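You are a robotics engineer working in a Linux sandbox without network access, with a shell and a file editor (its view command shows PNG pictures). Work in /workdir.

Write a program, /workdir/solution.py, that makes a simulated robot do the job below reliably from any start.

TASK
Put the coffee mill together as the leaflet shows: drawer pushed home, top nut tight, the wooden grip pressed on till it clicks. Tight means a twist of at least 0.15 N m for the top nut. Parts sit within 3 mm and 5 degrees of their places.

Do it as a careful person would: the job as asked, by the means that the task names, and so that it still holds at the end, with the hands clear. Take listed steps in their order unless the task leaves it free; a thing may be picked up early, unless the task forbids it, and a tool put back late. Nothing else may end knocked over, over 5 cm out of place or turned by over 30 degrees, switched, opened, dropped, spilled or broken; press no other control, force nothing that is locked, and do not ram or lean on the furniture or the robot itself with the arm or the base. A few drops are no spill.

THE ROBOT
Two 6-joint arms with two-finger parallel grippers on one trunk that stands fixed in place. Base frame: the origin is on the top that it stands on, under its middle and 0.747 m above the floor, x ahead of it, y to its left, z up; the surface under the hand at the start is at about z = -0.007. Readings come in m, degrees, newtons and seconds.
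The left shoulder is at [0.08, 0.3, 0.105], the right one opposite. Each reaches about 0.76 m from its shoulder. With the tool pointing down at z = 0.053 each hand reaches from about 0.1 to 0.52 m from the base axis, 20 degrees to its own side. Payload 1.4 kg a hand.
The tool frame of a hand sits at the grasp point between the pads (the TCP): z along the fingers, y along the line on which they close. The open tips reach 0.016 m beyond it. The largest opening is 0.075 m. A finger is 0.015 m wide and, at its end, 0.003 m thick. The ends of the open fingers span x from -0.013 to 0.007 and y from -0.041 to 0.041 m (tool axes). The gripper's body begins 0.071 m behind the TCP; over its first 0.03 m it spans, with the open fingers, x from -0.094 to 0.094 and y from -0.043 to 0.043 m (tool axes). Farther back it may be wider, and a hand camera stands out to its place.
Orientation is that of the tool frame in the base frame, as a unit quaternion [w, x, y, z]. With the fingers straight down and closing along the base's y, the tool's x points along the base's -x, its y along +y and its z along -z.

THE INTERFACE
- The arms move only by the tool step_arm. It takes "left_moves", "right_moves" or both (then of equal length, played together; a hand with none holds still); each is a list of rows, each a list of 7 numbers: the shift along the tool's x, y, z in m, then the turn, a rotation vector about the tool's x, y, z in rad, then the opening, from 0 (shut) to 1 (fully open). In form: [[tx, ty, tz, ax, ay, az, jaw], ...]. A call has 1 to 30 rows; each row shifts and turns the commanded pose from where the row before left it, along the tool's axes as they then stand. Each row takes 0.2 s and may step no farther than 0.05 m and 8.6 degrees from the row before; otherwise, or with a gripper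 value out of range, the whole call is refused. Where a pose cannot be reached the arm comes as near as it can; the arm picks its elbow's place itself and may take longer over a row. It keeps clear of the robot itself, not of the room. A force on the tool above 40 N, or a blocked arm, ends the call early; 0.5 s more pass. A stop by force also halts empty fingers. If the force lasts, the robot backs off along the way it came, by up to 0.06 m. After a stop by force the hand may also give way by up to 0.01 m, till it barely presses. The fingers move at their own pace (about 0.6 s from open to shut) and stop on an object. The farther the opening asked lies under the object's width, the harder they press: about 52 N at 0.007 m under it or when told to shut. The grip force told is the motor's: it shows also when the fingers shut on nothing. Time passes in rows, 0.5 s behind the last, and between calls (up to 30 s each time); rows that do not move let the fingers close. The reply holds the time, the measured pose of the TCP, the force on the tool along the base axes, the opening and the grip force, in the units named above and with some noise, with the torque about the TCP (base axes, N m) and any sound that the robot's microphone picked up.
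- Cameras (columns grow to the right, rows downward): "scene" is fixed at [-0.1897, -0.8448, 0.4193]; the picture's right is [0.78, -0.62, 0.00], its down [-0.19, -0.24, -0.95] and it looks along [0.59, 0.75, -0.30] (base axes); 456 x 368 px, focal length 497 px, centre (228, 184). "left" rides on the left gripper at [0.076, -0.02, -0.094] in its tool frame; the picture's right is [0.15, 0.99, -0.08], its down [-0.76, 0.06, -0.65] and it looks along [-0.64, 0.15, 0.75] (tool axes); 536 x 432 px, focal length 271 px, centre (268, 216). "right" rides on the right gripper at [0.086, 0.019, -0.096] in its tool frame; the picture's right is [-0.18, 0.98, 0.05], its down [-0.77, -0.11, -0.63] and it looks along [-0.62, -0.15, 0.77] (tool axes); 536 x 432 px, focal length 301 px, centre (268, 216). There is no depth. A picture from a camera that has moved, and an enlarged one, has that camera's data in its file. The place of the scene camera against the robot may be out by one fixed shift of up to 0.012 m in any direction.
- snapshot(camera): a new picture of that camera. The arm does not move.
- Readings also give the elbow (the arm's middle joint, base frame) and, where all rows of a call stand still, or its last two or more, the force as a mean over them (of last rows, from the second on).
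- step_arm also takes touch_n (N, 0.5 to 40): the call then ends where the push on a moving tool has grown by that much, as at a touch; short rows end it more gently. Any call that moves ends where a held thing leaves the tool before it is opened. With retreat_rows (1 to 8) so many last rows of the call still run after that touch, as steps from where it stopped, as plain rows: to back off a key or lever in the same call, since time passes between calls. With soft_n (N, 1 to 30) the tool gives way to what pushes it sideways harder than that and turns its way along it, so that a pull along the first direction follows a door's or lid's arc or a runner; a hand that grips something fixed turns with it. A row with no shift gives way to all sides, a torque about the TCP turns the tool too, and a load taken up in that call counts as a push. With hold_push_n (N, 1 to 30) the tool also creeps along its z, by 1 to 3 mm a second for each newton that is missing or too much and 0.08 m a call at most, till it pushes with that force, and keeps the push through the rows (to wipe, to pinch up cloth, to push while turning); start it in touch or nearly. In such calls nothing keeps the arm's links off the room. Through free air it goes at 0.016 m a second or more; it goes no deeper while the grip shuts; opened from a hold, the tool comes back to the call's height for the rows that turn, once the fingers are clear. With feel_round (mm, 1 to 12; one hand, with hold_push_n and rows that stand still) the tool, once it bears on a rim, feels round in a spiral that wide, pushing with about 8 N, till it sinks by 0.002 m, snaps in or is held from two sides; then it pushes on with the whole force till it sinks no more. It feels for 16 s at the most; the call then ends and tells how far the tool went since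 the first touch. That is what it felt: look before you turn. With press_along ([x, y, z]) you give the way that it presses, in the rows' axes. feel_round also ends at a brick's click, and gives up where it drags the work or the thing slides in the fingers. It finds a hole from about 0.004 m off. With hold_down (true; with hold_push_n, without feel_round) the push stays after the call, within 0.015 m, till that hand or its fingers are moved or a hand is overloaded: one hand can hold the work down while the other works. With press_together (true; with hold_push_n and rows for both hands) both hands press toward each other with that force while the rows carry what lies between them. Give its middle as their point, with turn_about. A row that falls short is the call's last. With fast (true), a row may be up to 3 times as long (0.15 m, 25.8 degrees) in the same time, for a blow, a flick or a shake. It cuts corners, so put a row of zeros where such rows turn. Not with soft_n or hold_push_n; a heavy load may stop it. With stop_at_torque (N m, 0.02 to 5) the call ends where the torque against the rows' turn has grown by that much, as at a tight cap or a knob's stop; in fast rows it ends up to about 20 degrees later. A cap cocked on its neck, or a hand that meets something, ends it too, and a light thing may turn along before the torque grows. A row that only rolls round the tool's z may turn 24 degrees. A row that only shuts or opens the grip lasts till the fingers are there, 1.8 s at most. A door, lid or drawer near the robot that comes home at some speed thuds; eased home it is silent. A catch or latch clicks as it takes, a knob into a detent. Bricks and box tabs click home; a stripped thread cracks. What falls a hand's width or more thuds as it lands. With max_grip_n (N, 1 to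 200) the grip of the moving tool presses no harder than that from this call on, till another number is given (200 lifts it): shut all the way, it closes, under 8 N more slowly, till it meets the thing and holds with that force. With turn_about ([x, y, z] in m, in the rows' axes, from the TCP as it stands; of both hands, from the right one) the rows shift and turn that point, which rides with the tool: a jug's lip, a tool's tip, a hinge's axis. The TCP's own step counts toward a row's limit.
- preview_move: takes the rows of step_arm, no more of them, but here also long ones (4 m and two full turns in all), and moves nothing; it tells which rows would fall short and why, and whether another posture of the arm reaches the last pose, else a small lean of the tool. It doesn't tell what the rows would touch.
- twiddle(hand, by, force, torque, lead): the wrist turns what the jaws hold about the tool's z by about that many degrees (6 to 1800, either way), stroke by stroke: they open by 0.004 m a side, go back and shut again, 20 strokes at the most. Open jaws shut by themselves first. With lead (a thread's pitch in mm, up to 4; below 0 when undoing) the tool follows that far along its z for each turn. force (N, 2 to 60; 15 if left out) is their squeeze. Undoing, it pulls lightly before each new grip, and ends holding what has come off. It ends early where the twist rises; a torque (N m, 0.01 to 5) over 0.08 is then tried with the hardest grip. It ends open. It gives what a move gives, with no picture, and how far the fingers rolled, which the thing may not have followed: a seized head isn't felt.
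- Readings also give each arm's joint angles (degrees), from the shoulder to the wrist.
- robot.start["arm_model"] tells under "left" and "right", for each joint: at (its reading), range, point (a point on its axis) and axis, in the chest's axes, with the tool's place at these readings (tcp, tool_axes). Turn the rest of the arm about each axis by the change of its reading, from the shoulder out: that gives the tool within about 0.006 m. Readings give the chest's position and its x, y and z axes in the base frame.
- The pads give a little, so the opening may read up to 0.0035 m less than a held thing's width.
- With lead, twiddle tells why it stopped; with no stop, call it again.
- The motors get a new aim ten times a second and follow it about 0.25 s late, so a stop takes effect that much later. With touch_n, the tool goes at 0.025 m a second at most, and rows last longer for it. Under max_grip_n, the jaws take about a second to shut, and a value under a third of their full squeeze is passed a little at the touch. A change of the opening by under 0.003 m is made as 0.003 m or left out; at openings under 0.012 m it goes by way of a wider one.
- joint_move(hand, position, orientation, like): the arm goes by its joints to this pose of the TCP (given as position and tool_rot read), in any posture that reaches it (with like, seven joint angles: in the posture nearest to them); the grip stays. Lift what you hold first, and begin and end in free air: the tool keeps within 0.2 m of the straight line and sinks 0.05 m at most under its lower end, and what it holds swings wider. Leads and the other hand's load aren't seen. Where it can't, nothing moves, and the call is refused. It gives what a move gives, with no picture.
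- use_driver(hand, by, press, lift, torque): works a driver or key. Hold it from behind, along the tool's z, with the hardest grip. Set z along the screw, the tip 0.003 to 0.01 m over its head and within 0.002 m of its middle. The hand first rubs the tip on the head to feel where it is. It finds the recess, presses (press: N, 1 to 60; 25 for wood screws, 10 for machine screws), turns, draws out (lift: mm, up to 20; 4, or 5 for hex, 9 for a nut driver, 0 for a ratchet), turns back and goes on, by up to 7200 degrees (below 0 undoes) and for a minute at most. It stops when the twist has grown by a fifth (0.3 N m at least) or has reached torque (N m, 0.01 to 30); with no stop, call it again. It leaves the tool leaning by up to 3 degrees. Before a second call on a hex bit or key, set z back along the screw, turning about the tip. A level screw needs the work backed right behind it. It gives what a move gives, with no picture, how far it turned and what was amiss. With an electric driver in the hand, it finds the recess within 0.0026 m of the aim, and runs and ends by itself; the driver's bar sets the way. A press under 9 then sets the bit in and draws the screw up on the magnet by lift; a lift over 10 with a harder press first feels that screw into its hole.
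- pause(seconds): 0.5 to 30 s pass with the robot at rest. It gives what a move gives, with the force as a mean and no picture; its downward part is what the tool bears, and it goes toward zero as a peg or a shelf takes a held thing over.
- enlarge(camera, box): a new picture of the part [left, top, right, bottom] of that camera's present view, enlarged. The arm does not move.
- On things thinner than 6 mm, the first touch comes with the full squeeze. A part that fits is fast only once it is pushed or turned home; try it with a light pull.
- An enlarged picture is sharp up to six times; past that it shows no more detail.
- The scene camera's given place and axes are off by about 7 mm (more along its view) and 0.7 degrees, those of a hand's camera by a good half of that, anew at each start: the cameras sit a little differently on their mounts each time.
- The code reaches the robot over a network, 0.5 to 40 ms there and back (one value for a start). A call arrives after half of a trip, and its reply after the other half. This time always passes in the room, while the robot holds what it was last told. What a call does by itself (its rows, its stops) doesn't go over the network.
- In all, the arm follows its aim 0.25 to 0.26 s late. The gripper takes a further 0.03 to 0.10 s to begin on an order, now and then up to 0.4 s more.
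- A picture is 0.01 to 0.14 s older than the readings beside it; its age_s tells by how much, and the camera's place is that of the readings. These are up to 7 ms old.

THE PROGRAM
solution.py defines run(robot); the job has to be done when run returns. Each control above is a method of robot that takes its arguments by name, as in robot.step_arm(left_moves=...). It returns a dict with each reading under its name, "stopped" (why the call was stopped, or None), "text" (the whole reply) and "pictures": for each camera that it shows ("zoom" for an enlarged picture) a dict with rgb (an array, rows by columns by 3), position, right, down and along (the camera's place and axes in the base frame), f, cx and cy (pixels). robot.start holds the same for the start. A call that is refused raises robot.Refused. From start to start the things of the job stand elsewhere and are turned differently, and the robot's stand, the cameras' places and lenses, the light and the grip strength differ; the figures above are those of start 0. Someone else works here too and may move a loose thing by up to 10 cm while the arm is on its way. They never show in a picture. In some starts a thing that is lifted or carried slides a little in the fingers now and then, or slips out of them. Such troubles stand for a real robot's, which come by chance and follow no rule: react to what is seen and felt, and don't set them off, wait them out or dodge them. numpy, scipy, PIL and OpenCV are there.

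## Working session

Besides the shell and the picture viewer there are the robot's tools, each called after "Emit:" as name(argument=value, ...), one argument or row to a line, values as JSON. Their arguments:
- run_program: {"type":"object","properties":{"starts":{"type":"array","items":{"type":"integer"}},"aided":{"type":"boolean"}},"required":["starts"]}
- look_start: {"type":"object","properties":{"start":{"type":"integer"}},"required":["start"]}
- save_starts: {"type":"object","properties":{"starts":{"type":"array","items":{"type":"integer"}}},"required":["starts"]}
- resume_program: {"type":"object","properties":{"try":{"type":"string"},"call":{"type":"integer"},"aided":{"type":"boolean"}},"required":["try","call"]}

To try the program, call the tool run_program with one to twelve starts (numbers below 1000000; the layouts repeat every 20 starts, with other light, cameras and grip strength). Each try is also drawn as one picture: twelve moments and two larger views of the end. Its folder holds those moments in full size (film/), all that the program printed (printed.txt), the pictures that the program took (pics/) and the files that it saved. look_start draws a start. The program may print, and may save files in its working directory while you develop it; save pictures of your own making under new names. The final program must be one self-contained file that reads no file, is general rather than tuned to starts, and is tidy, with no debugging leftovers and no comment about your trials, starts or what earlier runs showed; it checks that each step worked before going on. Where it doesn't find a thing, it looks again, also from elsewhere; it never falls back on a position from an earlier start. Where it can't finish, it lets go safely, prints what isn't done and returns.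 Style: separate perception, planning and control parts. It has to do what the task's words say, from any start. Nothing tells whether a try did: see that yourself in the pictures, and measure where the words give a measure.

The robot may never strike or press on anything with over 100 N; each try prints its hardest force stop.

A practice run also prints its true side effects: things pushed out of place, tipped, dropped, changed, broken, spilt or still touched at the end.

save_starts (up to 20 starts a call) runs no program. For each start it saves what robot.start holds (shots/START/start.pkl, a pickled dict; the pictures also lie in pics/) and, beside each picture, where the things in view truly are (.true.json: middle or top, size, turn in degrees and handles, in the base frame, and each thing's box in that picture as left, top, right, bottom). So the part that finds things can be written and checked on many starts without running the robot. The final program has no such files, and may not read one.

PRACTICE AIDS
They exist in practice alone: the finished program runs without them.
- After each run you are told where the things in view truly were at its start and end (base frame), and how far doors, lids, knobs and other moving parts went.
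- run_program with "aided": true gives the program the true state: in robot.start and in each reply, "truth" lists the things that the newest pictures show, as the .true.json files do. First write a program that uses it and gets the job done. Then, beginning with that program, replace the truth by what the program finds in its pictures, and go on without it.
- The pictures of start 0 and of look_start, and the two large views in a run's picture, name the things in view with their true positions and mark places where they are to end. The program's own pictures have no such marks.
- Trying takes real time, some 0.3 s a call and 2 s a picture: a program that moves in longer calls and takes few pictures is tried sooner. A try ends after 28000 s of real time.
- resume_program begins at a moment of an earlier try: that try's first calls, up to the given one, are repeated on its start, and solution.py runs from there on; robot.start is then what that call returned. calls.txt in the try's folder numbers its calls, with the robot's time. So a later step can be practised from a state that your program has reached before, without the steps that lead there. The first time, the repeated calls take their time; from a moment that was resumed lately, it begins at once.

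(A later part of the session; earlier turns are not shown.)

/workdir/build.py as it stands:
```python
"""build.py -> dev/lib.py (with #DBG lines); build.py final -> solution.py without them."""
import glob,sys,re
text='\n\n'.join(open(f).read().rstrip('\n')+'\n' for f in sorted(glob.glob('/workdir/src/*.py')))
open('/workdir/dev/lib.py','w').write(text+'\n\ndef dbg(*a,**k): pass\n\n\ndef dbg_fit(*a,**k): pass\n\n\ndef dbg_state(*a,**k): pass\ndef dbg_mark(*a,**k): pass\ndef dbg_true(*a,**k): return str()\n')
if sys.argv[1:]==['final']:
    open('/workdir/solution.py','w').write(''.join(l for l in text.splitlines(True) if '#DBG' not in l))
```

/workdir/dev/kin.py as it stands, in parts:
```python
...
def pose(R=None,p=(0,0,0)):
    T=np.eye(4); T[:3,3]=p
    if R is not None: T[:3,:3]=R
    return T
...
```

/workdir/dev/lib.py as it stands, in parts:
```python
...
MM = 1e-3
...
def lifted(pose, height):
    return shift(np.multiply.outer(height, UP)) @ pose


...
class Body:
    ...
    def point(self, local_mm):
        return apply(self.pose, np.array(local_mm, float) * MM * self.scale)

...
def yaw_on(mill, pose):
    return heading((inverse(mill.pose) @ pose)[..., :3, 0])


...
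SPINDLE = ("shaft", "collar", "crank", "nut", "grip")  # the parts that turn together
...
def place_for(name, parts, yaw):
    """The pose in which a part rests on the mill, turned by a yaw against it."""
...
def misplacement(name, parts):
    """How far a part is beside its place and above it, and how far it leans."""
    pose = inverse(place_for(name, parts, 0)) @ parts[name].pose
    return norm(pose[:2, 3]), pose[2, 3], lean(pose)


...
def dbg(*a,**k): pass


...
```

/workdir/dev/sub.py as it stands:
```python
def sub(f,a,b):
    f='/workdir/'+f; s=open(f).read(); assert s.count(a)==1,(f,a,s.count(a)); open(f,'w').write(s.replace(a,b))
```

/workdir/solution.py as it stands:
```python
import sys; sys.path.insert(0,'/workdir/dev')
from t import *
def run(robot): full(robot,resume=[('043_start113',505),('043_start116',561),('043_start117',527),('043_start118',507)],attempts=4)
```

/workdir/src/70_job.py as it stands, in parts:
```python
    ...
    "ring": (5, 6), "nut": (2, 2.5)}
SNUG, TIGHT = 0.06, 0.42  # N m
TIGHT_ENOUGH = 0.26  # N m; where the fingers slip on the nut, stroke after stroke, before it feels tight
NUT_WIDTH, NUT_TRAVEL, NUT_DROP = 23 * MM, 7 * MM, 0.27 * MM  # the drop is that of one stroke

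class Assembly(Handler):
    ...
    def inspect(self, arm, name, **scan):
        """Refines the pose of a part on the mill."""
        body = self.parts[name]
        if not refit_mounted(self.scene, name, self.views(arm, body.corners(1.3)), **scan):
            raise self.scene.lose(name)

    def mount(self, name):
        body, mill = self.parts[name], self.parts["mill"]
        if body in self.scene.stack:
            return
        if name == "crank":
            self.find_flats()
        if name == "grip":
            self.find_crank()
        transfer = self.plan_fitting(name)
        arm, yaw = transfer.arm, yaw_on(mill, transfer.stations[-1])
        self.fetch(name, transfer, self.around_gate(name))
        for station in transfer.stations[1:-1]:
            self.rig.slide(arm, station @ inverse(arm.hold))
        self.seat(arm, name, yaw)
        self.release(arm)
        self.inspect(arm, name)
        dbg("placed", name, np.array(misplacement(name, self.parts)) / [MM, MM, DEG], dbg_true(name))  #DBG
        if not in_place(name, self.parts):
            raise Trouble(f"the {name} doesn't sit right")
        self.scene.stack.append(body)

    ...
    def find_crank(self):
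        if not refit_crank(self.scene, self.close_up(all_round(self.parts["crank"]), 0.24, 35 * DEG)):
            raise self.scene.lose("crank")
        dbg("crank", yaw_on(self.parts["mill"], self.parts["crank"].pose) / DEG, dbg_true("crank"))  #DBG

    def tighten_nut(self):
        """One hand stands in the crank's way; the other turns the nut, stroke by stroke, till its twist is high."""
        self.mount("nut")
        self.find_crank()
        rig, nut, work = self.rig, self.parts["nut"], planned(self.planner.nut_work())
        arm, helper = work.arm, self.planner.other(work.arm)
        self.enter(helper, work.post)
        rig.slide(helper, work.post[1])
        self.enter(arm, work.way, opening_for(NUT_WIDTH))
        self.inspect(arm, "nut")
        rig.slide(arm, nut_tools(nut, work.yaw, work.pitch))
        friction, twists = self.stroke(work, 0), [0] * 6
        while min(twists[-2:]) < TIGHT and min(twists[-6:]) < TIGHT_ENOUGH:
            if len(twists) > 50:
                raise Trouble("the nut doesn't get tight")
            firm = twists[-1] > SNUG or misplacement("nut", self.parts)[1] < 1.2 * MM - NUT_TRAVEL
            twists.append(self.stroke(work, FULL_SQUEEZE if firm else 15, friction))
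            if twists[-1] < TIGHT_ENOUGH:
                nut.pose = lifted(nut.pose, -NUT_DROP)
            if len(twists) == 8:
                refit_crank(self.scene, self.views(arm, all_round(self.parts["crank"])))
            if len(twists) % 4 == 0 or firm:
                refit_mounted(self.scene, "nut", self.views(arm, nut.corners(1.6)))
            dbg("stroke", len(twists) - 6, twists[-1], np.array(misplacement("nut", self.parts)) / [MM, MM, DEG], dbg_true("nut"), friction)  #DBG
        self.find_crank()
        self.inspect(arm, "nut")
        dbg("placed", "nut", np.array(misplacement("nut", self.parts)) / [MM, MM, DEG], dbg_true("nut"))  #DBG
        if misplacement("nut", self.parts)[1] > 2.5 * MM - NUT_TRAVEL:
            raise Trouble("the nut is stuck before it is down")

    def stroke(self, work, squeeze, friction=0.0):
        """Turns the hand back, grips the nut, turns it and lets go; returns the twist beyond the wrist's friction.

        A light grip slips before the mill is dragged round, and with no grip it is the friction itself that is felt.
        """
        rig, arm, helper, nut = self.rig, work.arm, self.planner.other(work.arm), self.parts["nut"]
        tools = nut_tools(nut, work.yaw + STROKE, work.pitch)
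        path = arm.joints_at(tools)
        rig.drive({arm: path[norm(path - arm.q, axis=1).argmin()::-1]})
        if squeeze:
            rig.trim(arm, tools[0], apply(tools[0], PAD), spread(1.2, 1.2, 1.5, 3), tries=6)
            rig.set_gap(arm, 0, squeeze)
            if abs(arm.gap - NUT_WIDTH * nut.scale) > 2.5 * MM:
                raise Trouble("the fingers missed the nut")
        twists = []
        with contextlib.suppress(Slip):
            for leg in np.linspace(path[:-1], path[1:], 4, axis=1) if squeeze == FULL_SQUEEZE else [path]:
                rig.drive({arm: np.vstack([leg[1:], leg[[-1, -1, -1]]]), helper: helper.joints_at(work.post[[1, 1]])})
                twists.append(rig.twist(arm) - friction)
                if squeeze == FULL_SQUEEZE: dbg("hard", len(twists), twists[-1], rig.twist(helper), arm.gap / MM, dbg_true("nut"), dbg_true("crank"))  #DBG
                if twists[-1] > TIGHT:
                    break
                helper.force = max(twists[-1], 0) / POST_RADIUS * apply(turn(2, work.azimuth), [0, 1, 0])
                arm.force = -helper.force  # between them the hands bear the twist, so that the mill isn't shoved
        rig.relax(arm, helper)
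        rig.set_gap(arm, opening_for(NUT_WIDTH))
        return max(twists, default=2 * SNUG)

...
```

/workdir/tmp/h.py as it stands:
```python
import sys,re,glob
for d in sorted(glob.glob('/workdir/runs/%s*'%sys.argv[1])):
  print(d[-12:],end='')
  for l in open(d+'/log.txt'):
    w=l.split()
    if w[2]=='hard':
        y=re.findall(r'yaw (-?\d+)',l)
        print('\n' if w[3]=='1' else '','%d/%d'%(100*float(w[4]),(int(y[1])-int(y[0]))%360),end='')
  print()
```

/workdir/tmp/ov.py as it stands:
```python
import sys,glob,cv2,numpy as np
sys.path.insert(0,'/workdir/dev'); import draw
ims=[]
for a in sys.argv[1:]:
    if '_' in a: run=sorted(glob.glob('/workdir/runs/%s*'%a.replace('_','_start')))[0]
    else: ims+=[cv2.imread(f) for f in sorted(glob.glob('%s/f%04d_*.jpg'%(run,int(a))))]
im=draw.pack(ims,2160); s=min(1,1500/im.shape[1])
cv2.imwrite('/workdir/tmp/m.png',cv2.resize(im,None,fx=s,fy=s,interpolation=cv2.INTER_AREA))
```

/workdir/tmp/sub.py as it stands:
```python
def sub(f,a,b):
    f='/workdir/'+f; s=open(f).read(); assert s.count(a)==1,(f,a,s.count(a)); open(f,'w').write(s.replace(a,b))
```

```bash
cd /workdir && for r in 026 027 028; do echo "== $r"; grep -E " (torque|TRUE) " runs/${r}_*/log.txt | tail -n 18 | sed -E 's/  */ /g' | cut -c1-210; done
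```

```text
== 026
646 852s torque [ 0. -5. 8.] [-2.6, -2.1, -2.9] 14.40
649 854s TRUE nut c=[ 0. 3. 199.5] yaw -39 tilt 1 z [190. 208.] TRUE crank c=[ -1. 43. 189.5] yaw 91 tilt 4 z [172. 206.] [0.272, 0.002, 0.05]
655 866s torque [ 2. -6. 7.] [-2.1, -2.6, -2.3] 11.90
658 868s TRUE nut c=[ 0. 1. 199.5] yaw -139 tilt 1 z [189. 208.] TRUE crank c=[ -1. 42. 190.5] yaw 92 tilt 2 z [175. 206.] [0.272, 0.002, 0.05]
664 879s torque [ 2. -9. 12.] [-2.0, -1.0, -2.5] 11.90
667 881s TRUE nut c=[ 1. 2. 198.5] yaw 120 tilt 1 z [189. 208.] TRUE crank c=[ -1. 42. 190.5] yaw 92 tilt 2 z [174. 206.] [0.272, 0.002, 0.05]
673 892s torque [ 0. -5. 9.] [-2.1, -2.8, -2.3] 14.10
676 894s TRUE nut c=[ 1. 3. 198.5] yaw 20 tilt 1 z [189. 208.] TRUE crank c=[ 0. 43. 190.5] yaw 92 tilt 2 z [174. 206.] [0.272, 0.002, 0.05]
682 905s torque [ 2. -8. 9.] [-2.4, -2.1, -3.2] 13.30
685 907s TRUE nut c=[ 1. 3. 198.5] yaw -76 tilt 1 z [189. 207.] TRUE crank c=[ -1. 43. 190.5] yaw 92 tilt 2 z [175. 205.] [0.272, 0.002, 0.05]
691 919s torque [ 4. 0. 24.] [-4.5, -2.1, -2.2] 12.10
694 921s TRUE nut c=[ -1. 1. 198.5] yaw -174 tilt 1 z [188. 207.] TRUE crank c=[ -2. 41. 191.5] yaw 91 tilt 1 z [176. 205.] [0.272, 0.002, 0.05]
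700 932s torque [ 3. 5. 20.] [-2.7, -2.2, -2.0] 11.60
703 934s TRUE nut c=[ 0. 1. 198.5] yaw 91 tilt 1 z [188. 207.] TRUE crank c=[ -1. 41. 191.5] yaw 92 tilt 1 z [176. 205.] [0.272, 0.002, 0.05]
709 945s torque [ 1. 2. 17.] [-2.0, -2.7, -2.5] 15.30
712 947s TRUE nut c=[ -1. 1. 198.5] yaw 46 tilt 1 z [188. 207.] TRUE crank c=[ -2. 41. 190.5] yaw 91 tilt 1 z [176. 205.] [0.272, 0.002, 0.05]
718 959s torque [ 7. 5. 27.] [-2.9, -1.8, -2.3] 17.00
721 961s TRUE nut c=[ 0. 2. 198.5] yaw 34 tilt 1 z [188. 207.] TRUE crank c=[ 0. 42. 190.5] yaw 90 tilt 1 z [176. 205.] [0.272, 0.002, 0.05]
== 027
728 970s torque [ 0. 13. 22.] [-3.4, -2.6, -3.6] 57.00 yaw 41.0 TRUE nut c=[ -1. 1. 198.5] yaw 28 tilt 1 z [188. 207.] TRUE crank c=[ 0. 41. 190.5] yaw 88 tilt 1 z [176. 205.]
730 972s torque [-15. 7. 22.] [-3.9, -3.4, -3.3] 56.40 yaw 31.2 TRUE nut c=[ -2. 2. 198.5] yaw 19 tilt 1 z [188. 207.] TRUE crank c=[ 0. 41. 190.5] yaw 88 tilt 1 z [176. 205.]
732 974s torque [-7. 7. 24.] [-3.4, -2.3, -2.9] 57.20 yaw 21.4 TRUE nut c=[ -2. 2. 198.5] yaw 9 tilt 1 z [188. 207.] TRUE crank c=[ 0. 41. 190.5] yaw 87 tilt 1 z [176. 205.]
734 976s torque [ 6. 13. 31.] [-3.6, -2.9, -1.5] 57.80 yaw 11.5 TRUE nut c=[ -2. 1. 198.5] yaw -1 tilt 1 z [188. 207.] TRUE crank c=[ 1. 41. 190.5] yaw 87 tilt 1 z [176. 205.]
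736 978s torque [-10. 18. 30.] [-3.5, -2.9, -2.4] 57.40 yaw 1.7 TRUE nut c=[ -2. 2. 198.5] yaw -10 tilt 1 z [188. 207.] TRUE crank c=[ 1. 42. 190.5] yaw 87 tilt 1 z [176. 205.]
738 980s torque [-18. 11. 47.] [-5.3, -3.5, -1.4] 56.80 yaw -7.1 TRUE nut c=[ -2. 1. 198.5] yaw -17 tilt 1 z [188. 207.] TRUE crank c=[ 3. 39.9 191.5] yaw 82 tilt 1 z [176. 205.]
740 982s torque [-22. 14. 60.] [-6.6, -4.1, -1.1] 56.80 yaw -15.9 TRUE nut c=[ -4. -0. 198.5] yaw -24 tilt 2 z [189. 207.] TRUE crank c=[ 6. 38.9 191.5] yaw 76 tilt 2 z [177. 206.]
742 984s torque [-5. 17. 38.] [-6.2, -2.7, -1.8] 57.10 yaw -27.9 TRUE nut c=[ -3. -0. 198.5] yaw -35 tilt 1 z [188. 207.] TRUE crank c=[ 6. 39.9 191.5] yaw 78 tilt 1 z [176. 205.]
744 986s torque [-10. 14. 36.] [-6.5, -3.0, -1.0] 56.90 yaw -38.0 TRUE nut c=[ -3. 1. 198.5] yaw -45 tilt 1 z [188. 207.] TRUE crank c=[ 6. 39.9 191.5] yaw 78 tilt 1 z [176. 205.]
746 988s torque [ 2. 19. 53.] [-6.0, -0.4, -2.0] 57.30 yaw -46.9 TRUE nut c=[ -2. 1.8 198.5] yaw -51 tilt 1 z [188. 207.] TRUE crank c=[ 6.9 41.4 191.5] yaw 77 tilt 1 z [176. 205.]
== 028
745 989s torque [-5. 2. 29.] [-3.4, -3.9, -1.7] yaw 31.1 [165.0, -96.0, 18.0, -180.0] [0.275, 0.002, 0.197] 1
747 991s torque [-16. -9. 33.] [-5.0, -1.4, -2.1] yaw 11.8 [153.0, -104.0, 18.0, 177.0] [0.28, 0.003, 0.198] 2
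749 994s torque [-22. -4. 34.] [-3.8, -0.5, -3.0] yaw -8.1 [134.0, -103.0, 18.0, 176.0] [0.278, 0.003, 0.197] 2
751 996s torque [-10. 14. 62.] [-6.4, 2.4, -2.6] yaw -26.7 [120.0, -112.0, 18.0, 169.0] [0.284, 0.0, 0.199] 4
753 998s torque [ 2. 8. 47.] [-5.2, 1.8, -2.3] yaw -48.1 [121.0, -110.0, 18.0, 167.0] [0.283, 0.002, 0.199] 4
762 1010s torque [10. 2. 6.] [-2.7, 0.0, -3.1] yaw 29.7 [130.0, -102.0, 18.0, 167.0] [0.288, 0.012, 0.197] 1
764 1013s torque [6. 4. 8.] [-2.7, -0.7, -1.6] yaw 9.6 [130.0, -102.0, 18.0, 167.0] [0.288, 0.012, 0.197] 1
766 1015s torque [ 0. -8. 10.] [-3.1, 0.0, -2.4] yaw -10.4 [130.0, -102.0, 18.0, 167.0] [0.288, 0.012, 0.197] 1
768 1018s torque [-2. -6. 12.] [-2.6, -0.3, -3.4] yaw -30.4 [130.0, -102.0, 18.0, 167.0] [0.288, 0.012, 0.197] 1
770 1020s torque [ 0. -8. 7.] [-3.8, -0.9, -2.7] yaw -50.5 [131.0, -101.0, 18.0, 167.0] [0.288, 0.012, 0.197] 1
779 1032s torque [10. -4. 7.] [-3.4, -0.9, -3.0] yaw 29.8 [133.0, -100.0, 18.0, 167.0] [0.286, 0.013, 0.196] 0
781 1034s torque [10. 0. 8.] [-3.1, 0.4, -2.9] yaw 9.7 [133.0, -100.0, 18.0, 167.0] [0.286, 0.013, 0.196] 0
783 1037s torque [ -6. -10. 7.] [-3.1, 0.4, -2.8] yaw -10.3 [133.0, -100.0, 18.0, 167.0] [0.286, 0.013, 0.196] 0
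785 1039s torque [ 3. -6. 8.] [-2.9, 0.5, -2.8] yaw -30.6 [133.0, -100.0, 18.0, 167.0] [0.286, 0.013, 0.196] 0
787 1042s torque [ 2. -10. 6.] [-3.0, -0.2, -2.8] yaw -50.2 [133.0, -100.0, 18.0, 167.0] [0.286, 0.013, 0.196] 0
```

```bash
cd /workdir
cat > tmp/e.py <<'EOF'
from sub import sub
f='src/70_job.py'
sub(f,"SNUG, TIGHT = 0.06, 0.42","SNUG, TIGHT = 0.13, 0.37")
sub(f,"default=2 * SNUG","default=1.5 * SNUG")
sub(f,'''        if misplacement("nut", self.parts)[1] > 2.5 * MM - NUT_TRAVEL:
''','''        dbg("TEXT", "nutgap %.1f" % ((nut.pose[2, 3] - self.parts["crank"].point(HUB_TOP)[2]) / MM))  #DBG
        if nut.pose[2, 3] > self.parts["crank"].point(HUB_TOP)[2] + 2 * MM:
''')
sub(f,"NUT_WIDTH, NUT_TRAVEL,","HUB_TOP = (0, 0, 11.2)  # mm, on the crank\nNUT_WIDTH, NUT_TRAVEL,")
EOF
./py tmp/e.py; python3 build.py; ./py tmp/ov.py 045_116 565 978 984; ./ev 045_116 560 566 fit;  ./ev 045_116 972 986 fit;
```

```text
561 MARK tighten the nut
566 fit f0566_1_crank_mill crank .73 mill .57 drawer .00 shaft .00 ring .00 hopper .47 lid .85 collar .49 nut .62 | [-.3 .1 .5 .7 -.9 1.4] [-.2 -.3 .4 0 0 -.6] [0 -.1 0 -.2 0 -.4] [2.7 -1. .8 .5 .4 -.
972 fit f0972_25_nut_mill nut .62 mill .00 drawer .00 shaft .00 ring .00 hopper .00 lid .75 collar .77 crank .21 | [-.5 -.2 0 .1 -.6 0] [-1.1 .2 .3 0 0 .1] [0 0 0 -.3 -.1 2.] [1.4 -.5 .3 .1 .1 .1]
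972 stroke 23 .46 [3.5 -6.9 .4] TRUE nut c=[-.1 -2.2 201.] yaw -110 tilt 1 z [191. 210] .04
978 fit f0978_26_crank_mill crank .45 mill .35 drawer .47 shaft .00 ring .00 hopper .52 lid .78 collar .30 nut .53 | [1.2 -.9 1.8 0 -3.1 -6.] [-.2 -1.1 -1.3 0 0 .6] [.1 -.2 .1 .7 -.3 2.3] [.8 -1. -.8 
980 fit f0980_27_nut_mill nut .63 mill .00 drawer .00 shaft .00 ring .00 hopper .00 lid .80 collar .37 crank .34 | [-.2 -1.4 1.4 .7 .8 0] [-1.5 1.9 .6 0 0 0] [.2 0 -.2 .1 .1 0] [-.5 0 -.6 0 .1 0]
980 placed nut [1.3 -5.6 1.3] TRUE nut c=[-.1 -2.2 201.] yaw -110 tilt 1 z [191. 210]
980 MARK put the grip on
984 fit f0984_28_crank_mill crank .58 mill .30 drawer .27 shaft .32 ring .00 hopper .41 lid .79 collar .23 nut .68 | [-1.1 3.3 .1 3.4 .2 -.7] [2.1 -1.2 -.2 0 0 -.3] [.1 0 .1 .1 -.1 .9] [.7 -.9 -.4 .1 
985 take grip right .00
```

View /workdir/tmp/m.png

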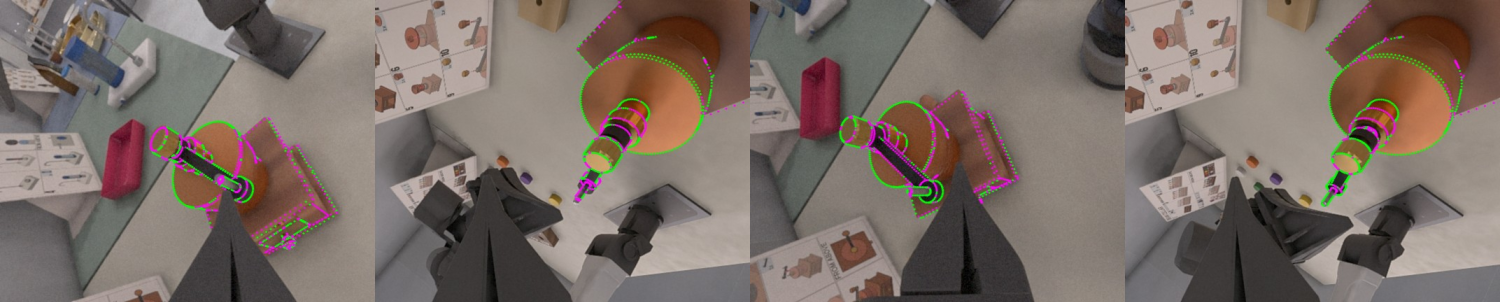

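```bash
cd /workdir && cat > tmp/e.py <<'EOF'
from sub import sub
f='src/70_job.py'
sub(f,'''        self.find_crank()
        self.inspect(arm, "nut")
''','''        for name in SPINDLE[:-1]:
            self.parts[name].pose = place_for(name, self.parts, yaw_on(self.parts["mill"], self.parts[name].pose))
        nut.pose = lifted(nut.pose, -NUT_TRAVEL)
        self.find_crank()
        self.inspect(arm, "nut")
''')
EOF
./py tmp/e.py; python3 build.py; ./st "attempts=7"; grep -c "TIGHT = 0.13" src/70_job.py
```

```text
1
```

Emit:
run_program(
  starts=[119,120,121,122,123,124],
  aided=true,
)

```text
start 119: the program ran to its end; ended at 1287 s after 886 calls; force stops 0; side effects: none; picture: runs/046_start119/film.png
truly, at the start (base frame, m): mill body middle [0.409, 0.109, 0.046], turned 152.0 degrees; mill drawer middle [0.206, 0.061, 0.012], turned 177.0 degrees; burr shaft middle [0.327, -0.161, 0.071], turned -32.0 degrees; ring burr middle [0.336, -0.264, 0.005], turned -175.0 degrees; copper hopper middle [0.192, 0.244, 0.025], turned 170.0 degrees; hopper lid middle [0.343, 0.26, 0.005], turned 118.0 degrees; crank middle [0.33, -0.041, 0.008], turned -15.0 degrees; top nut middle [0.476, -0.266, 0.003], turned -85.0 degrees; crank grip middle [0.4, -0.233, 0.007], turned -71.0 degrees; tube cap middle [0.373, 0.353, 0.003], turned -79.0 degrees; tube cap middle [0.363, 0.411, 0.003], turned -114.0 degrees; burr holder middle [0.327, -0.161, 0.007], turned -101.0 degrees; tube cap middle [0.434, 0.466, 0.003], turned -144.0 degrees; tube cap middle [0.372, 0.514, 0.003], turned -67.0 degrees; tube cap middle [0.525, 0.477, 0.003], turned -125.0 degrees; tube cap middle [0.308, 0.517, 0.003], turned -133.0 degrees
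truly, at the end (base frame, m): mill body middle [0.276, 0.015, 0.046], turned -120.0 degrees; mill drawer middle [0.264, 0.021, 0.024], turned -120.0 degrees; copper hopper middle [0.275, 0.015, 0.116], turned -159.0 degrees; hopper lid middle [0.276, 0.015, 0.152], turned -22.0 degrees; thrust collar middle [0.276, 0.014, 0.168], turned -90.0 degrees; crank middle [0.288, -0.025, 0.187], turned -72.0 degrees; top nut middle [0.276, 0.014, 0.195], turned -69.0 degrees; tube cap middle [0.373, 0.353, 0.003], turned -79.0 degrees; tube cap middle [0.363, 0.411, 0.003], turned -114.0 degrees; burr holder middle [0.329, -0.16, 0.007], turned -101.0 degrees; tube cap middle [0.308, 0.517, 0.003], turned -133.0 degrees; tube cap middle [0.372, 0.514, 0.003], turned -67.0 degrees; tube cap middle [0.434, 0.466, 0.003], turned -144.0 degrees; scrap tray middle [0.301, -0.587, 0.012], turned -59.0 degrees; tube cap middle [0.525, 0.477, 0.003], turned -125.0 degrees
To put the grip on: the grip doesn't show in the hand as it should.
DONE
886 calls 1996s

start 120: the program ran to its end; ended at 709 s after 362 calls; force stops 0; side effects: none; picture: runs/046_start120/film.png
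truly, at the start (base frame, m): mill body middle [0.412, -0.075, 0.045], turned 159.0 degrees; mill drawer middle [0.343, 0.163, 0.01], turned -42.0 degrees; burr shaft middle [0.37, -0.214, 0.069], turned -174.0 degrees; ring burr middle [0.233, -0.014, 0.003], turned 36.0 degrees; copper hopper middle [0.199, 0.221, 0.024], turned -7.0 degrees; hopper lid middle [0.43, 0.118, 0.004], turned -86.0 degrees; thrust collar middle [0.252, -0.242, -0.002], turned 132.0 degrees; crank middle [0.547, -0.366, 0.007], turned 50.0 degrees; top nut middle [0.186, -0.192, 0.002], turned -6.0 degrees; crank grip middle [0.44, -0.197, 0.005], turned -75.0 degrees; tube cap middle [0.43, 0.337, 0.001], turned -117.0 degrees; tube cap middle [0.35, 0.349, 0.001], turned -94.0 degrees; burr holder middle [0.37, -0.214, 0.005], turned -82.0 degrees; tube cap middle [0.472, 0.397, 0.001], turned -89.0 degrees; tube cap middle [0.358, 0.425, 0.001], turned -103.0 degrees; tube cap middle [0.418, 0.435, 0.001], turned -97.0 degrees
truly, at the end (base frame, m): mill body middle [0.302, -0.005, 0.045], turned -120.0 degrees; mill drawer middle [0.343, 0.219, 0.01], turned -164.0 degrees; burr shaft middle [0.37, -0.214, 0.069], turned -174.0 degrees; ring burr middle [0.141, -0.062, 0.003], turned 124.0 degrees; copper hopper middle [0.308, 0.305, 0.031], turned -87.0 degrees; hopper lid middle [0.43, 0.118, 0.004], turned -86.0 degrees; thrust collar middle [0.252, -0.242, -0.002], turned 132.0 degrees; crank middle [0.547, -0.366, 0.007], turned 50.0 degrees; top nut middle [0.186, -0.192, 0.002], turned -6.0 degrees; crank grip middle [0.44, -0.197, 0.005], turned -75.0 degrees; tube cap middle [0.43, 0.337, 0.001], turned -117.0 degrees; tube cap middle [0.235, 0.353, 0.001], turned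 -117.0 degrees; tube cap middle [0.358, 0.425, 0.001], turned -103.0 degrees; tube cap middle [0.472, 0.397, 0.001], turned -89.0 degrees; tube cap middle [0.418, 0.435, 0.001], turned -97.0 degrees; burr holder middle [0.37, -0.214, 0.005], turned -82.0 degrees
To put the drawer in: the drawer isn't where it was.
To put the drawer in: the drawer isn't where it was.
To put the drawer in: the drawer isn't where it was.
To put the drawer in: the drawer isn't where it was.
To put the drawer in: the drawer isn't where it was.
To put the drawer in: the drawer isn't where it was.
To put the drawer in: the drawer isn't where it was.
GAVE UP put the drawer in it didn't work in 7 attempts
362 calls 657s

start 121: the program ran to its end; ended at 1286 s after 893 calls; force stops 0; side effects: none; picture: runs/046_start121/film.png
truly, at the start (base frame, m): mill body middle [0.352, -0.072, 0.045], turned -78.0 degrees; mill drawer middle [0.251, 0.114, 0.011], turned -87.0 degrees; burr shaft middle [0.389, -0.215, 0.069], turned 3.0 degrees; ring burr middle [0.106, -0.149, 0.004], turned -110.0 degrees; copper hopper middle [0.337, 0.21, 0.024], turned -70.0 degrees; hopper lid middle [0.413, 0.081, 0.005], turned 14.0 degrees; thrust collar middle [0.005, -0.119, -0.001], turned -20.0 degrees; crank middle [0.236, -0.159, 0.007], turned -72.0 degrees; crank grip middle [0.185, 0.004, 0.006], turned 96.0 degrees; tube cap middle [0.388, 0.284, 0.002], turned -71.0 degrees; tube cap middle [0.33, 0.313, 0.002], turned -128.0 degrees; tube cap middle [0.467, 0.314, 0.002], turned -84.0 degrees; burr holder middle [0.389, -0.215, 0.006], turned -116.0 degrees; tube cap middle [0.391, 0.402, 0.002], turned -96.0 degrees; tube cap middle [0.323, 0.422, 0.002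], turned -99.0 degrees; tube cap middle [0.227, 0.343, 0.002], turned -107.0 degrees
truly, at the end (base frame, m): mill body middle [0.274, -0.019, 0.045], turned -120.0 degrees; mill drawer middle [0.262, -0.012, 0.022], turned -119.0 degrees; copper hopper middle [0.272, -0.018, 0.113], turned -132.0 degrees; hopper lid middle [0.272, -0.017, 0.149], turned -3.0 degrees; thrust collar middle [0.272, -0.017, 0.165], turned -122.0 degrees; crank middle [0.266, 0.023, 0.183], turned 98.0 degrees; top nut middle [0.271, -0.016, 0.191], turned -39.0 degrees; crank grip middle [0.26, 0.064, 0.195], turned -103.0 degrees; tube cap middle [0.227, 0.343, 0.002], turned -107.0 degrees; tube cap middle [0.33, 0.313, 0.002], turned -128.0 degrees; tube cap middle [0.205, 0.427, 0.002], turned -52.0 degrees; tube cap middle [0.323, 0.422, 0.002], turned -99.0 degrees; tube cap middle [0.388, 0.284, 0.002], turned -71.0 degrees; tube cap middle [0.391, 0.402, 0.002], turned -96.0 degrees; burr holder middle [0.391, -0.214, 0.006], turned -116.0 degrees; tube cap middle [0.467, 0.314, 0.002], turned -84.0 degrees
To put the drawer in: the grip has shifted.
DONE
893 calls 1990s

start 122: the program ran to its end; ended at 1404 s after 911 calls; force stops 0; side effects: none; picture: runs/046_start122/film.png
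truly, at the start (base frame, m): mill body middle [0.383, -0.052, 0.042], turned -95.0 degrees; mill drawer middle [0.258, 0.168, 0.009], turned 95.0 degrees; burr shaft middle [0.476, -0.204, 0.066], turned 147.0 degrees; ring burr middle [0.55, -0.306, 0.002], turned 27.0 degrees; copper hopper middle [0.493, 0.301, 0.022], turned -176.0 degrees; hopper lid middle [0.397, 0.146, 0.003], turned -41.0 degrees; thrust collar middle [0.246, 0.09, -0.003], turned 84.0 degrees; crank middle [0.284, -0.327, 0.006], turned -64.0 degrees; top nut middle [0.293, -0.246, 0.001], turned -157.0 degrees; crank grip middle [0.333, -0.174, 0.004], turned -64.0 degrees; tube cap middle [0.401, 0.367, 0.001], turned -77.0 degrees; burr holder middle [0.476, -0.204, 0.004], turned -100.0 degrees; tube cap middle [0.471, 0.397, 0.001], turned -96.0 degrees; tube cap middle [0.285, 0.416, 0.001], turned -58.0 degrees; tube cap middle [0.51, 0.445, 0.001], turned -71.0 degrees; tube cap middle [0.443, 0.48, 0.001], turned -129.0 degrees
truly, at the end (base frame, m): mill body middle [0.292, -0.014, 0.042], turned -60.0 degrees; mill drawer middle [0.281, -0.02, 0.02], turned -60.0 degrees; burr shaft middle [0.291, -0.013, 0.118], turned -111.0 degrees; ring burr middle [0.292, -0.014, 0.089], turned -60.0 degrees; copper hopper middle [0.291, -0.014, 0.109], turned -176.0 degrees; hopper lid middle [0.292, -0.013, 0.144], turned -117.0 degrees; thrust collar middle [0.291, -0.013, 0.16], turned 121.0 degrees; crank middle [0.287, 0.026, 0.178], turned 96.0 degrees; crank grip middle [0.282, 0.066, 0.189], turned 138.0 degrees; tube cap middle [0.285, 0.416, 0.001], turned -58.0 degrees; tube cap middle [0.401, 0.367, 0.001], turned -77.0 degrees; tube cap middle [0.471, 0.397, 0.001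], turned -96.0 degrees; tube cap middle [0.381, 0.518, 0.001], turned -125.0 degrees; tube cap middle [0.443, 0.48, 0.001], turned -129.0 degrees; burr holder middle [0.479, -0.203, 0.004], turned -100.0 degrees; tube cap middle [0.51, 0.445, 0.001], turned -71.0 degrees
To put the drawer in: the mill isn't where it was.
DONE
911 calls 2228s

start 123: the program ran to its end; ended at 1356 s after 914 calls; force stops 0; side effects: none; picture: runs/046_start123/film.png
truly, at the start (base frame, m): mill body middle [0.396, 0.009, 0.045], turned -122.0 degrees; mill drawer middle [0.409, 0.199, 0.011], turned -109.0 degrees; burr shaft middle [0.416, -0.127, 0.07], turned -121.0 degrees; ring burr middle [0.238, -0.173, 0.003], turned -74.0 degrees; copper hopper middle [0.24, 0.298, 0.024], turned -49.0 degrees; hopper lid middle [0.311, -0.119, 0.004], turned -61.0 degrees; crank middle [0.331, -0.317, 0.007], turned -80.0 degrees; top nut middle [0.4, -0.249, 0.002], turned -21.0 degrees; crank grip middle [0.356, -0.211, 0.005], turned -1.0 degrees; tube cap middle [0.434, 0.398, 0.001], turned -106.0 degrees; tube cap middle [0.365, 0.416, 0.001], turned -57.0 degrees; burr holder middle [0.416, -0.127, 0.005], turned -75.0 degrees; tube cap middle [0.347, 0.475, 0.001], turned -62.0 degrees; tube cap middle [0.397, 0.509, 0.001], turned -91.0 degrees; tube cap middle [0.485, 0.522, 0.001], turned -75.0 degrees; tube cap middle [0.245, 0.498, 0.001], turned -148.0 degrees
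truly, at the end (base frame, m): mill body middle [0.306, -0.005, 0.045], turned -121.0 degrees; mill drawer middle [0.294, 0.002, 0.022], turned -122.0 degrees; copper hopper middle [0.305, -0.003, 0.115], turned -20.0 degrees; hopper lid middle [0.306, -0.003, 0.151], turned 72.0 degrees; thrust collar middle [0.305, -0.003, 0.168], turned 133.0 degrees; crank middle [0.292, 0.037, 0.187], turned 109.0 degrees; top nut middle [0.305, -0.002, 0.194], turned -64.0 degrees; crank grip middle [0.279, 0.077, 0.199], turned -162.0 degrees; tube cap middle [0.241, 0.414, 0.001], turned -123.0 degrees; tube cap middle [0.365, 0.416, 0.001], turned -57.0 degrees; tube cap middle [0.434, 0.398, 0.001], turned -106.0 degrees; tube cap middle [0.347, 0.475, 0.001], turned -62.0 degrees; tube cap middle [0.245, 0.498, 0.001], turned -148.0 degrees; tube cap middle [0.397, 0.509, 0.001], turned -91.0 degrees; burr holder middle [0.413, -0.127, 0.005], turned -75.0 degrees; tube cap middle [0.485, 0.522, 0.001], turned -75.0 degrees
DONE
914 calls 2139s

start 124: the program ran to its end; ended at 1254 s after 835 calls; force stops 0; side effects: none; picture: runs/046_start124/film.png
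truly, at the start (base frame, m): mill body middle [0.225, -0.097, 0.044], turned 3.0 degrees; mill drawer middle [0.262, 0.084, 0.009], turned -67.0 degrees; burr shaft middle [0.418, -0.194, 0.068], turned -130.0 degrees; ring burr middle [0.281, -0.294, 0.002], turned -36.0 degrees; copper hopper middle [0.389, 0.242, 0.022], turned 164.0 degrees; hopper lid middle [0.424, 0.004, 0.003], turned -70.0 degrees; thrust collar middle [0.408, -0.27, -0.003], turned -62.0 degrees; crank middle [0.464, -0.414, 0.006], turned 3.0 degrees; top nut middle [0.341, -0.266, 0.001], turned 165.0 degrees; crank grip middle [0.337, -0.183, 0.004], turned -108.0 degrees; tube cap middle [0.485, 0.323, 0.0], turned -87.0 degrees; burr holder middle [0.418, -0.194, 0.004], turned -82.0 degrees; tube cap middle [0.415, 0.401, 0.0], turned -107.0 degrees; tube cap middle [0.549, 0.326, 0.0], turned -119.0 degrees; tube cap middle [0.395, 0.463, 0.0], turned -110.0 degrees; tube cap middle [0.498, 0.462, 0.0], turned -118.0 degrees
truly, at the end (base frame, m): mill body middle [0.27, -0.033, 0.044], turned -60.0 degrees; mill drawer middle [0.258, -0.04, 0.021], turned -60.0 degrees; copper hopper middle [0.269, -0.032, 0.113], turned 133.0 degrees; hopper lid middle [0.269, -0.032, 0.149], turned -89.0 degrees; thrust collar middle [0.269, -0.031, 0.166], turned -32.0 degrees; crank middle [0.258, 0.009, 0.184], turned 105.0 degrees; top nut middle [0.269, -0.031, 0.192], turned 17.0 degrees; crank grip middle [0.247, 0.049, 0.196], turned -118.0 degrees; tube cap middle [0.305, 0.366, 0.0], turned -141.0 degrees; tube cap middle [0.3, 0.457, 0.0], turned -121.0 degrees; tube cap middle [0.415, 0.401, 0.0], turned -107.0 degrees; tube cap middle [0.395, 0.463, 0.0], turned -110.0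 degrees; burr holder middle [0.42, -0.195, 0.004], turned -82.0 degrees; tube cap middle [0.485, 0.323, 0.0], turned -87.0 degrees; tube cap middle [0.498, 0.462, 0.0], turned -118.0 degrees; tube cap middle [0.549, 0.326, 0.0], turned -119.0 degrees
To put the grip on: the grip has shifted.
DONE
835 calls 1906s
```

```bash
cd /workdir && ./sm 046 | cut -c1-420
```

```text
046_start119 
 74 crankL 2.2 
 102 drawerL 4.0 
 124 millL 0.7 
 152 drawerL 0.2 o110 o106 o90 o71 o37 o36 o-1 
 214 shaftR 0.0 s0.4 P(0.1 0.5 0.2) 
 268 ringR 2.0 s0.4 P(0.6 -0.1 0.2) 
 319 hopperL 0.0 s0.3 P(0.5 0.2 0.2) 
 369 lidL 0.3 s5.0 s0.2 P(1.2 -0.2 0.1) 
 421 collarR 3.5 s-0.0 P(0.6 -0.2 0.5) flats 2 
 460 crankR 0.5 s-0.3 P(0.9 0.8 5.4) 
 506 nutR 0.4 s-1.5 P(0.6 -1.7 0.7) crank 0 
 strokes 1 0 7 2 2 1 1 5 3 3 5 3 4 0 2 1 1 3 |h5 h5 h4 h4 h4 h4 h4 h2 h4 h3 h2 h1 h3 5 |h2 h5 h5 h5 h1 h4 h4 h8 h4 h6 h8 h6 h8 8 |h6 h8 h9 h11 h12 h13 h17 h16 h20 h24 h23 h22 h23 24 |h20 h24 h29 h31 h34 h35 h41 41 |h35 h40 40 crank -0 P(2.5 -6.3 1.1) {nutgap 0.3} crank -0 
 789 gripR 0.3 !!825 the grip doesn't show in the hand as it should crank 0 s16.4 s-0.2 P(3.3 -0.3 0.9) q10:50.4 {heard: snap} q25:43.1 o-2
 low 
046_start120 
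 73 ringL 0.8 
 104 millR 0.6 
 130 drawerL 2.2 <131 MOVED copper hopper 0.199 0.221 0.024 0.261 0.247 0.024 -7.00 -9.00> <144 hopper 56mm -10deg> <147 hopper 28mm -83deg> <149 hopper 6mm 13deg> 
 156 drawerL 0.0 !!160 the drawer isn't where it was 
 186 drawerL 0.0 !!190 the drawer isn't where it was 
 215 drawerL 0.0 !!219 the drawer isn't where it was 
 244 drawerL 0.1 !!248 the drawer isn't where it was 
 274 drawerL 0.1 !!278 the drawer isn't where it was 
 303 drawerL 0.6 <305 hopper 9mm 52deg> !!307 the drawer isn't where it was <310 hopper 9mm -52deg> 
 333 millR 0.8 
 358 drawerL 0.2 !!362 the drawer isn't where it was
 low 160:drawer 0.32, 190:drawer 0.31, 219:drawer 0.31, 248:drawer 0.39, 278:drawer 0.32, 307:drawer 0.28, 362:drawer 0.31
046_start121 
 74 gripR 2.1 !!99 the grip has shifted 
 102 drawerL 2.7 
 128 millR 0.5 
 155 drawerL 0.0 o111 o104 o89 o71 o36 o36 o-1 
 221 shaftR 0.0 s0.6 P(0.3 0.7 0.3) 
 259 ringR 1.9 s10.9 s15.4 s1.1 P(0.5 0.2 0.6) 
 322 hopperL 0.0 s0.4 P(0.6 0.1 0.2) 
 368 lidL 0.4 s0.2 P(1.1 -0.1 0.2) 
 414 collarR 2.7 s0.3 P(0.4 -0.1 0.4) flats -2 
 463 crankR 0.3 s0.0 P(0.7 0.7 5.1) 
 510 nutR 0.3 s-0.0 P(1.2 0. 0.9) crank 1 
 strokes 3 5 4 4 5 7 5 9 7 6 3 6 5 4 7 2 7 0 4 6 1 7 2 3 9 |h7 h5 h11 h12 h12 h14 h13 h16 h15 h19 h15 h13 h17 19 |h16 h18 h20 h20 h20 h21 h21 h15 h19 h18 h19 h19 h22 22 |h22 h27 h45 45 |h31 h40 40 crank 0 P(0.6 -5.9 1.1) {nutgap 0.5} crank 0 
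 806 gripR 0.0 s15.3 s-0.2 P(0.3 -0.5 1.4) q10:50.1 {heard: snap} q25:43.1 o-2
 low 581:crank 0.41
046_start122 
 73 drawerL 3.1 
 96 millR 0.5 <97 MOVED mill body 0.383 -0.052 0.042 0.443 -0.074 0.042 -95.00 -94.00> !!101 the mill isn't where it was 
 127 millR 0.9 
 153 drawerR 0.0 o109 o104 o90 o69 o34 o34 o-1 
 217 shaftR 0.0 <227 holder 3mm 0deg> s0.5 P(0.4 0.6 0.5) 
 253 ringR 2.6 s0.2 P(0.5 0.3 0.6) 
 300 hopperL 0.0 s0.2 P(0.4 -0. 0.2) 
 341 lidL 0.3 s0.5 P(0.8 -0.1 0.2) 
 378 collarL 0.3 s-0.1 P(0.7 -0.1 0.1) flats -1 
 429 crankR 0.3 s-0.1 P(1.7 0.7 5.3) 
 471 nutR 0.2 s0.6 P(1.4 0.6 1.) crank 0 
 strokes 3 4 8 2 4 5 7 7 6 4 0 7 6 4 2 5 6 7 3 7 5 8 8 4 2 |h4 h4 h4 h7 h7 h5 h9 h9 h9 h6 h5 h6 h3 9 |h7 h2 h7 h6 h4 h6 h7 h4 h5 h7 h7 h0 h4 7 |h5 h0 h6 h7 h14 h7 h9 h8 h15 h18 h29 h36 h36 36 |h4 h7 h10 h11 h11 h14 h13 h15 h15 h17 h18 h20 h21 21 |h16 h18 h28 h22 h24 h25 h26 h18 h28 h34 h30 h28 h29 34 |h13 h26 h25 h33 h55 55 |h30 h46 46 crank 0 P(1. -5.6 0.9) {nutgap 0.3} crank 1 
 843 gripR 2.0 s-0.1 P(0.1 -0.2 0.8) q10:53.4 {heard: snap} q25:42.9 o-1
 low 101:mill 0.16, 545:crank 0.36
046_start123 
 73 lidR 1.9 
 100 collarL 1.2 
 127 millL 0.8 
 160 drawerL 1.4 
 187 drawerL 0.2 o109 o106 o90 o71 o36 o35 o-0 
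 249 shaftR 0.0 <260 holder 3mm 0deg> s0.7 P(0.1 0.8 0.2) 
 297 ringR 2.6 s0.3 P(0.7 -0.1 0.1) 
 343 hopperL 0.0 s0.4 P(0.2 0.1 0.3) 
 380 lidL 0.3 s0.5 P(0.8 0.1 0.2) 
 428 collarL 0.3 s0.1 P(0.4 0. 0.2) flats 2 
 473 crankR 0.3 s-0.1 P(1.2 1.2 6.2) 
 517 nutR 0.3 s-0.9 P(1.2 -0.9 1.1) crank -0 
 strokes 9 5 9 7 7 6 10 5 9 6 5 5 6 5 8 8 9 |h7 h4 h7 h9 h7 h6 h8 h7 h10 h9 h8 h7 h7 10 |h7 h10 h10 h6 h11 h12 h4 h4 h10 h7 h6 h7 h6 12 |h10 h8 h7 h11 h11 h9 h10 h10 h8 h11 h13 h6 h9 13 |h4 h8 h7 h8 h10 h12 h15 h13 h8 h11 h12 h8 h10 15 |h7 h8 h10 h12 h13 h15 h13 h15 h16 h18 h20 h18 h18 20 |h21 h25 h25 h25 h30 h28 h31 h32 h37 h35 h34 h40 40 |h21 h34 h36 h46 46 crank -1 P(0.6 -6. 1.2) {nutgap 0.5} crank -1 
 846 gripR 0.5 s0.9 P(0.5 0.3 0.9) q10:50.3 {heard: snap} q25:43.2 o-1
 low 590:crank 0.33, 776:nut 0.49, 832:nut 0.47
046_start124 
 73 drawerL 1.8 
 101 millR 0.4 
 129 drawerR 0.6 o110 o104 o90 o71 o36 o36 o-1 
 199 shaftR 0.0 <213 grip 6mm 62deg> <213 holder 3mm 0deg> s0.9 P(0.5 0.8 0.8) 
 240 ringR 2.5 s0.2 P(0.6 0. 0.2) 
 281 hopperL 0.0 s0.4 P(1.4 -0.1 0.4) 
 328 lidL 0.9 s5.4 s0.3 P(2.6 -0.2 0.2) 
 385 collarR 0.3 s-0.0 P(1.8 -0.2 0.2) flats 1 
 433 crankR 0.3 s0.0 P(1.6 1.5 2.7) 
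 478 nutR 0.3 s-0.3 P(1.5 -0.4 0.3) crank 0 
 strokes 0 5 7 7 6 5 6 6 3 7 -1 5 3 3 6 3 6 4 6 5 8 4 5 9 |h13 h10 h13 h17 h15 h19 h19 h20 h22 h24 h28 h23 h24 28 |h23 h22 h27 h31 h34 h31 h30 h36 h34 h35 h34 h39 39 |h26 h42 42 crank 1 P(1.3 -6.1 1.1) {nutgap 0.6} crank 1 
 765 gripR 1.3 !!768 the grip has shifted crank 1 
 778 gripR 1.1 s-0.0 P(0.3 -0.3 1.2) q10:49.3 {heard: snap} q25:43.2 o-1
 low 475:crank 0.48, 549:crank 0.41, 580:nut 0.47, 607:nut 0.49, 633:nut 0.47, 660:nut 0.49, 720:nut 0.46, 740:nut 0.46, 750:nut 0.49
```

```bash
cd /workdir && for s in 119 121 122 123 124; do python3 tmp/h.py 046_start$s | tail -n 5; echo; done; grep "MARK put the grip\|MARK put the crank" runs/046_start119/log.txt runs/046_start121/log.txt
```

```text
 5/350 5/358 4/6 4/14 4/22 4/30 4/38 2/47 4/55 3/63 2/71 1/79 3/87
 2/95 5/101 5/110 5/118 1/126 4/134 4/142 8/150 4/157 6/166 8/173 6/182 8/189
 6/197 8/205 9/214 11/221 12/228 13/237 17/245 16/253 20/261 24/268 23/277 22/284 23/291
 20/298 24/305 28/313 31/321 34/329 35/336 41/345
 35/348 40/358

046_start121
 7/280 5/289 11/297 12/305 12/314 14/321 13/329 16/337 15/346 19/353 15/1 13/8 17/16
 16/20 18/29 20/37 20/45 20/53 21/61 21/70 15/78 19/85 18/93 19/101 19/109 22/117
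 22/118 27/126 45/132
 31/134 40/137

 5/132 0/141 6/148 7/157 14/164 7/172 9/180 8/188 15/195 18/204 28/209 36/217 36/224
 4/230 7/239 10/246 11/255 11/262 14/270 13/278 15/286 15/294 17/302 18/308 20/316 21/324
 16/328 18/337 28/345 22/353 24/0 25/7 26/14 18/18 28/23 34/31 30/38 28/46 28/53
 13/53 26/58 25/66 33/69 55/73
 30/75 46/79

 10/125 8/132 7/140 11/148 11/156 9/164 10/172 10/181 8/188 11/197 13/205 6/213 9/220
 4/224 8/232 7/241 8/249 10/257 12/264 15/272 13/282 8/289 11/296 12/304 8/311 10/319
 7/326 8/334 10/342 12/350 13/358 15/6 13/14 15/21 16/29 18/37 20/45 18/53 18/61
 21/61 25/73 25/81 25/89 30/96 28/104 31/112 32/120 37/127 35/135 34/142 40/149
 21/150 34/158 36/166 46/172

046_start124
 13/261 10/269 13/278 17/286 15/294 19/301 19/309 20/317 22/325 24/333 28/341 23/349 24/357
 23/359 22/7 27/14 31/22 34/29 31/38 30/44 36/52 34/59 35/68 34/75 39/83
 26/83 42/89

runs/046_start119/log.txt:452 566s MARK put the crank on
runs/046_start119/log.txt:782 1117s MARK put the grip on
runs/046_start119/log.txt:825 1199s MARK put the grip on
runs/046_start121/log.txt:455 544s MARK put the crank on
runs/046_start121/log.txt:799 1138s MARK put the grip on
```

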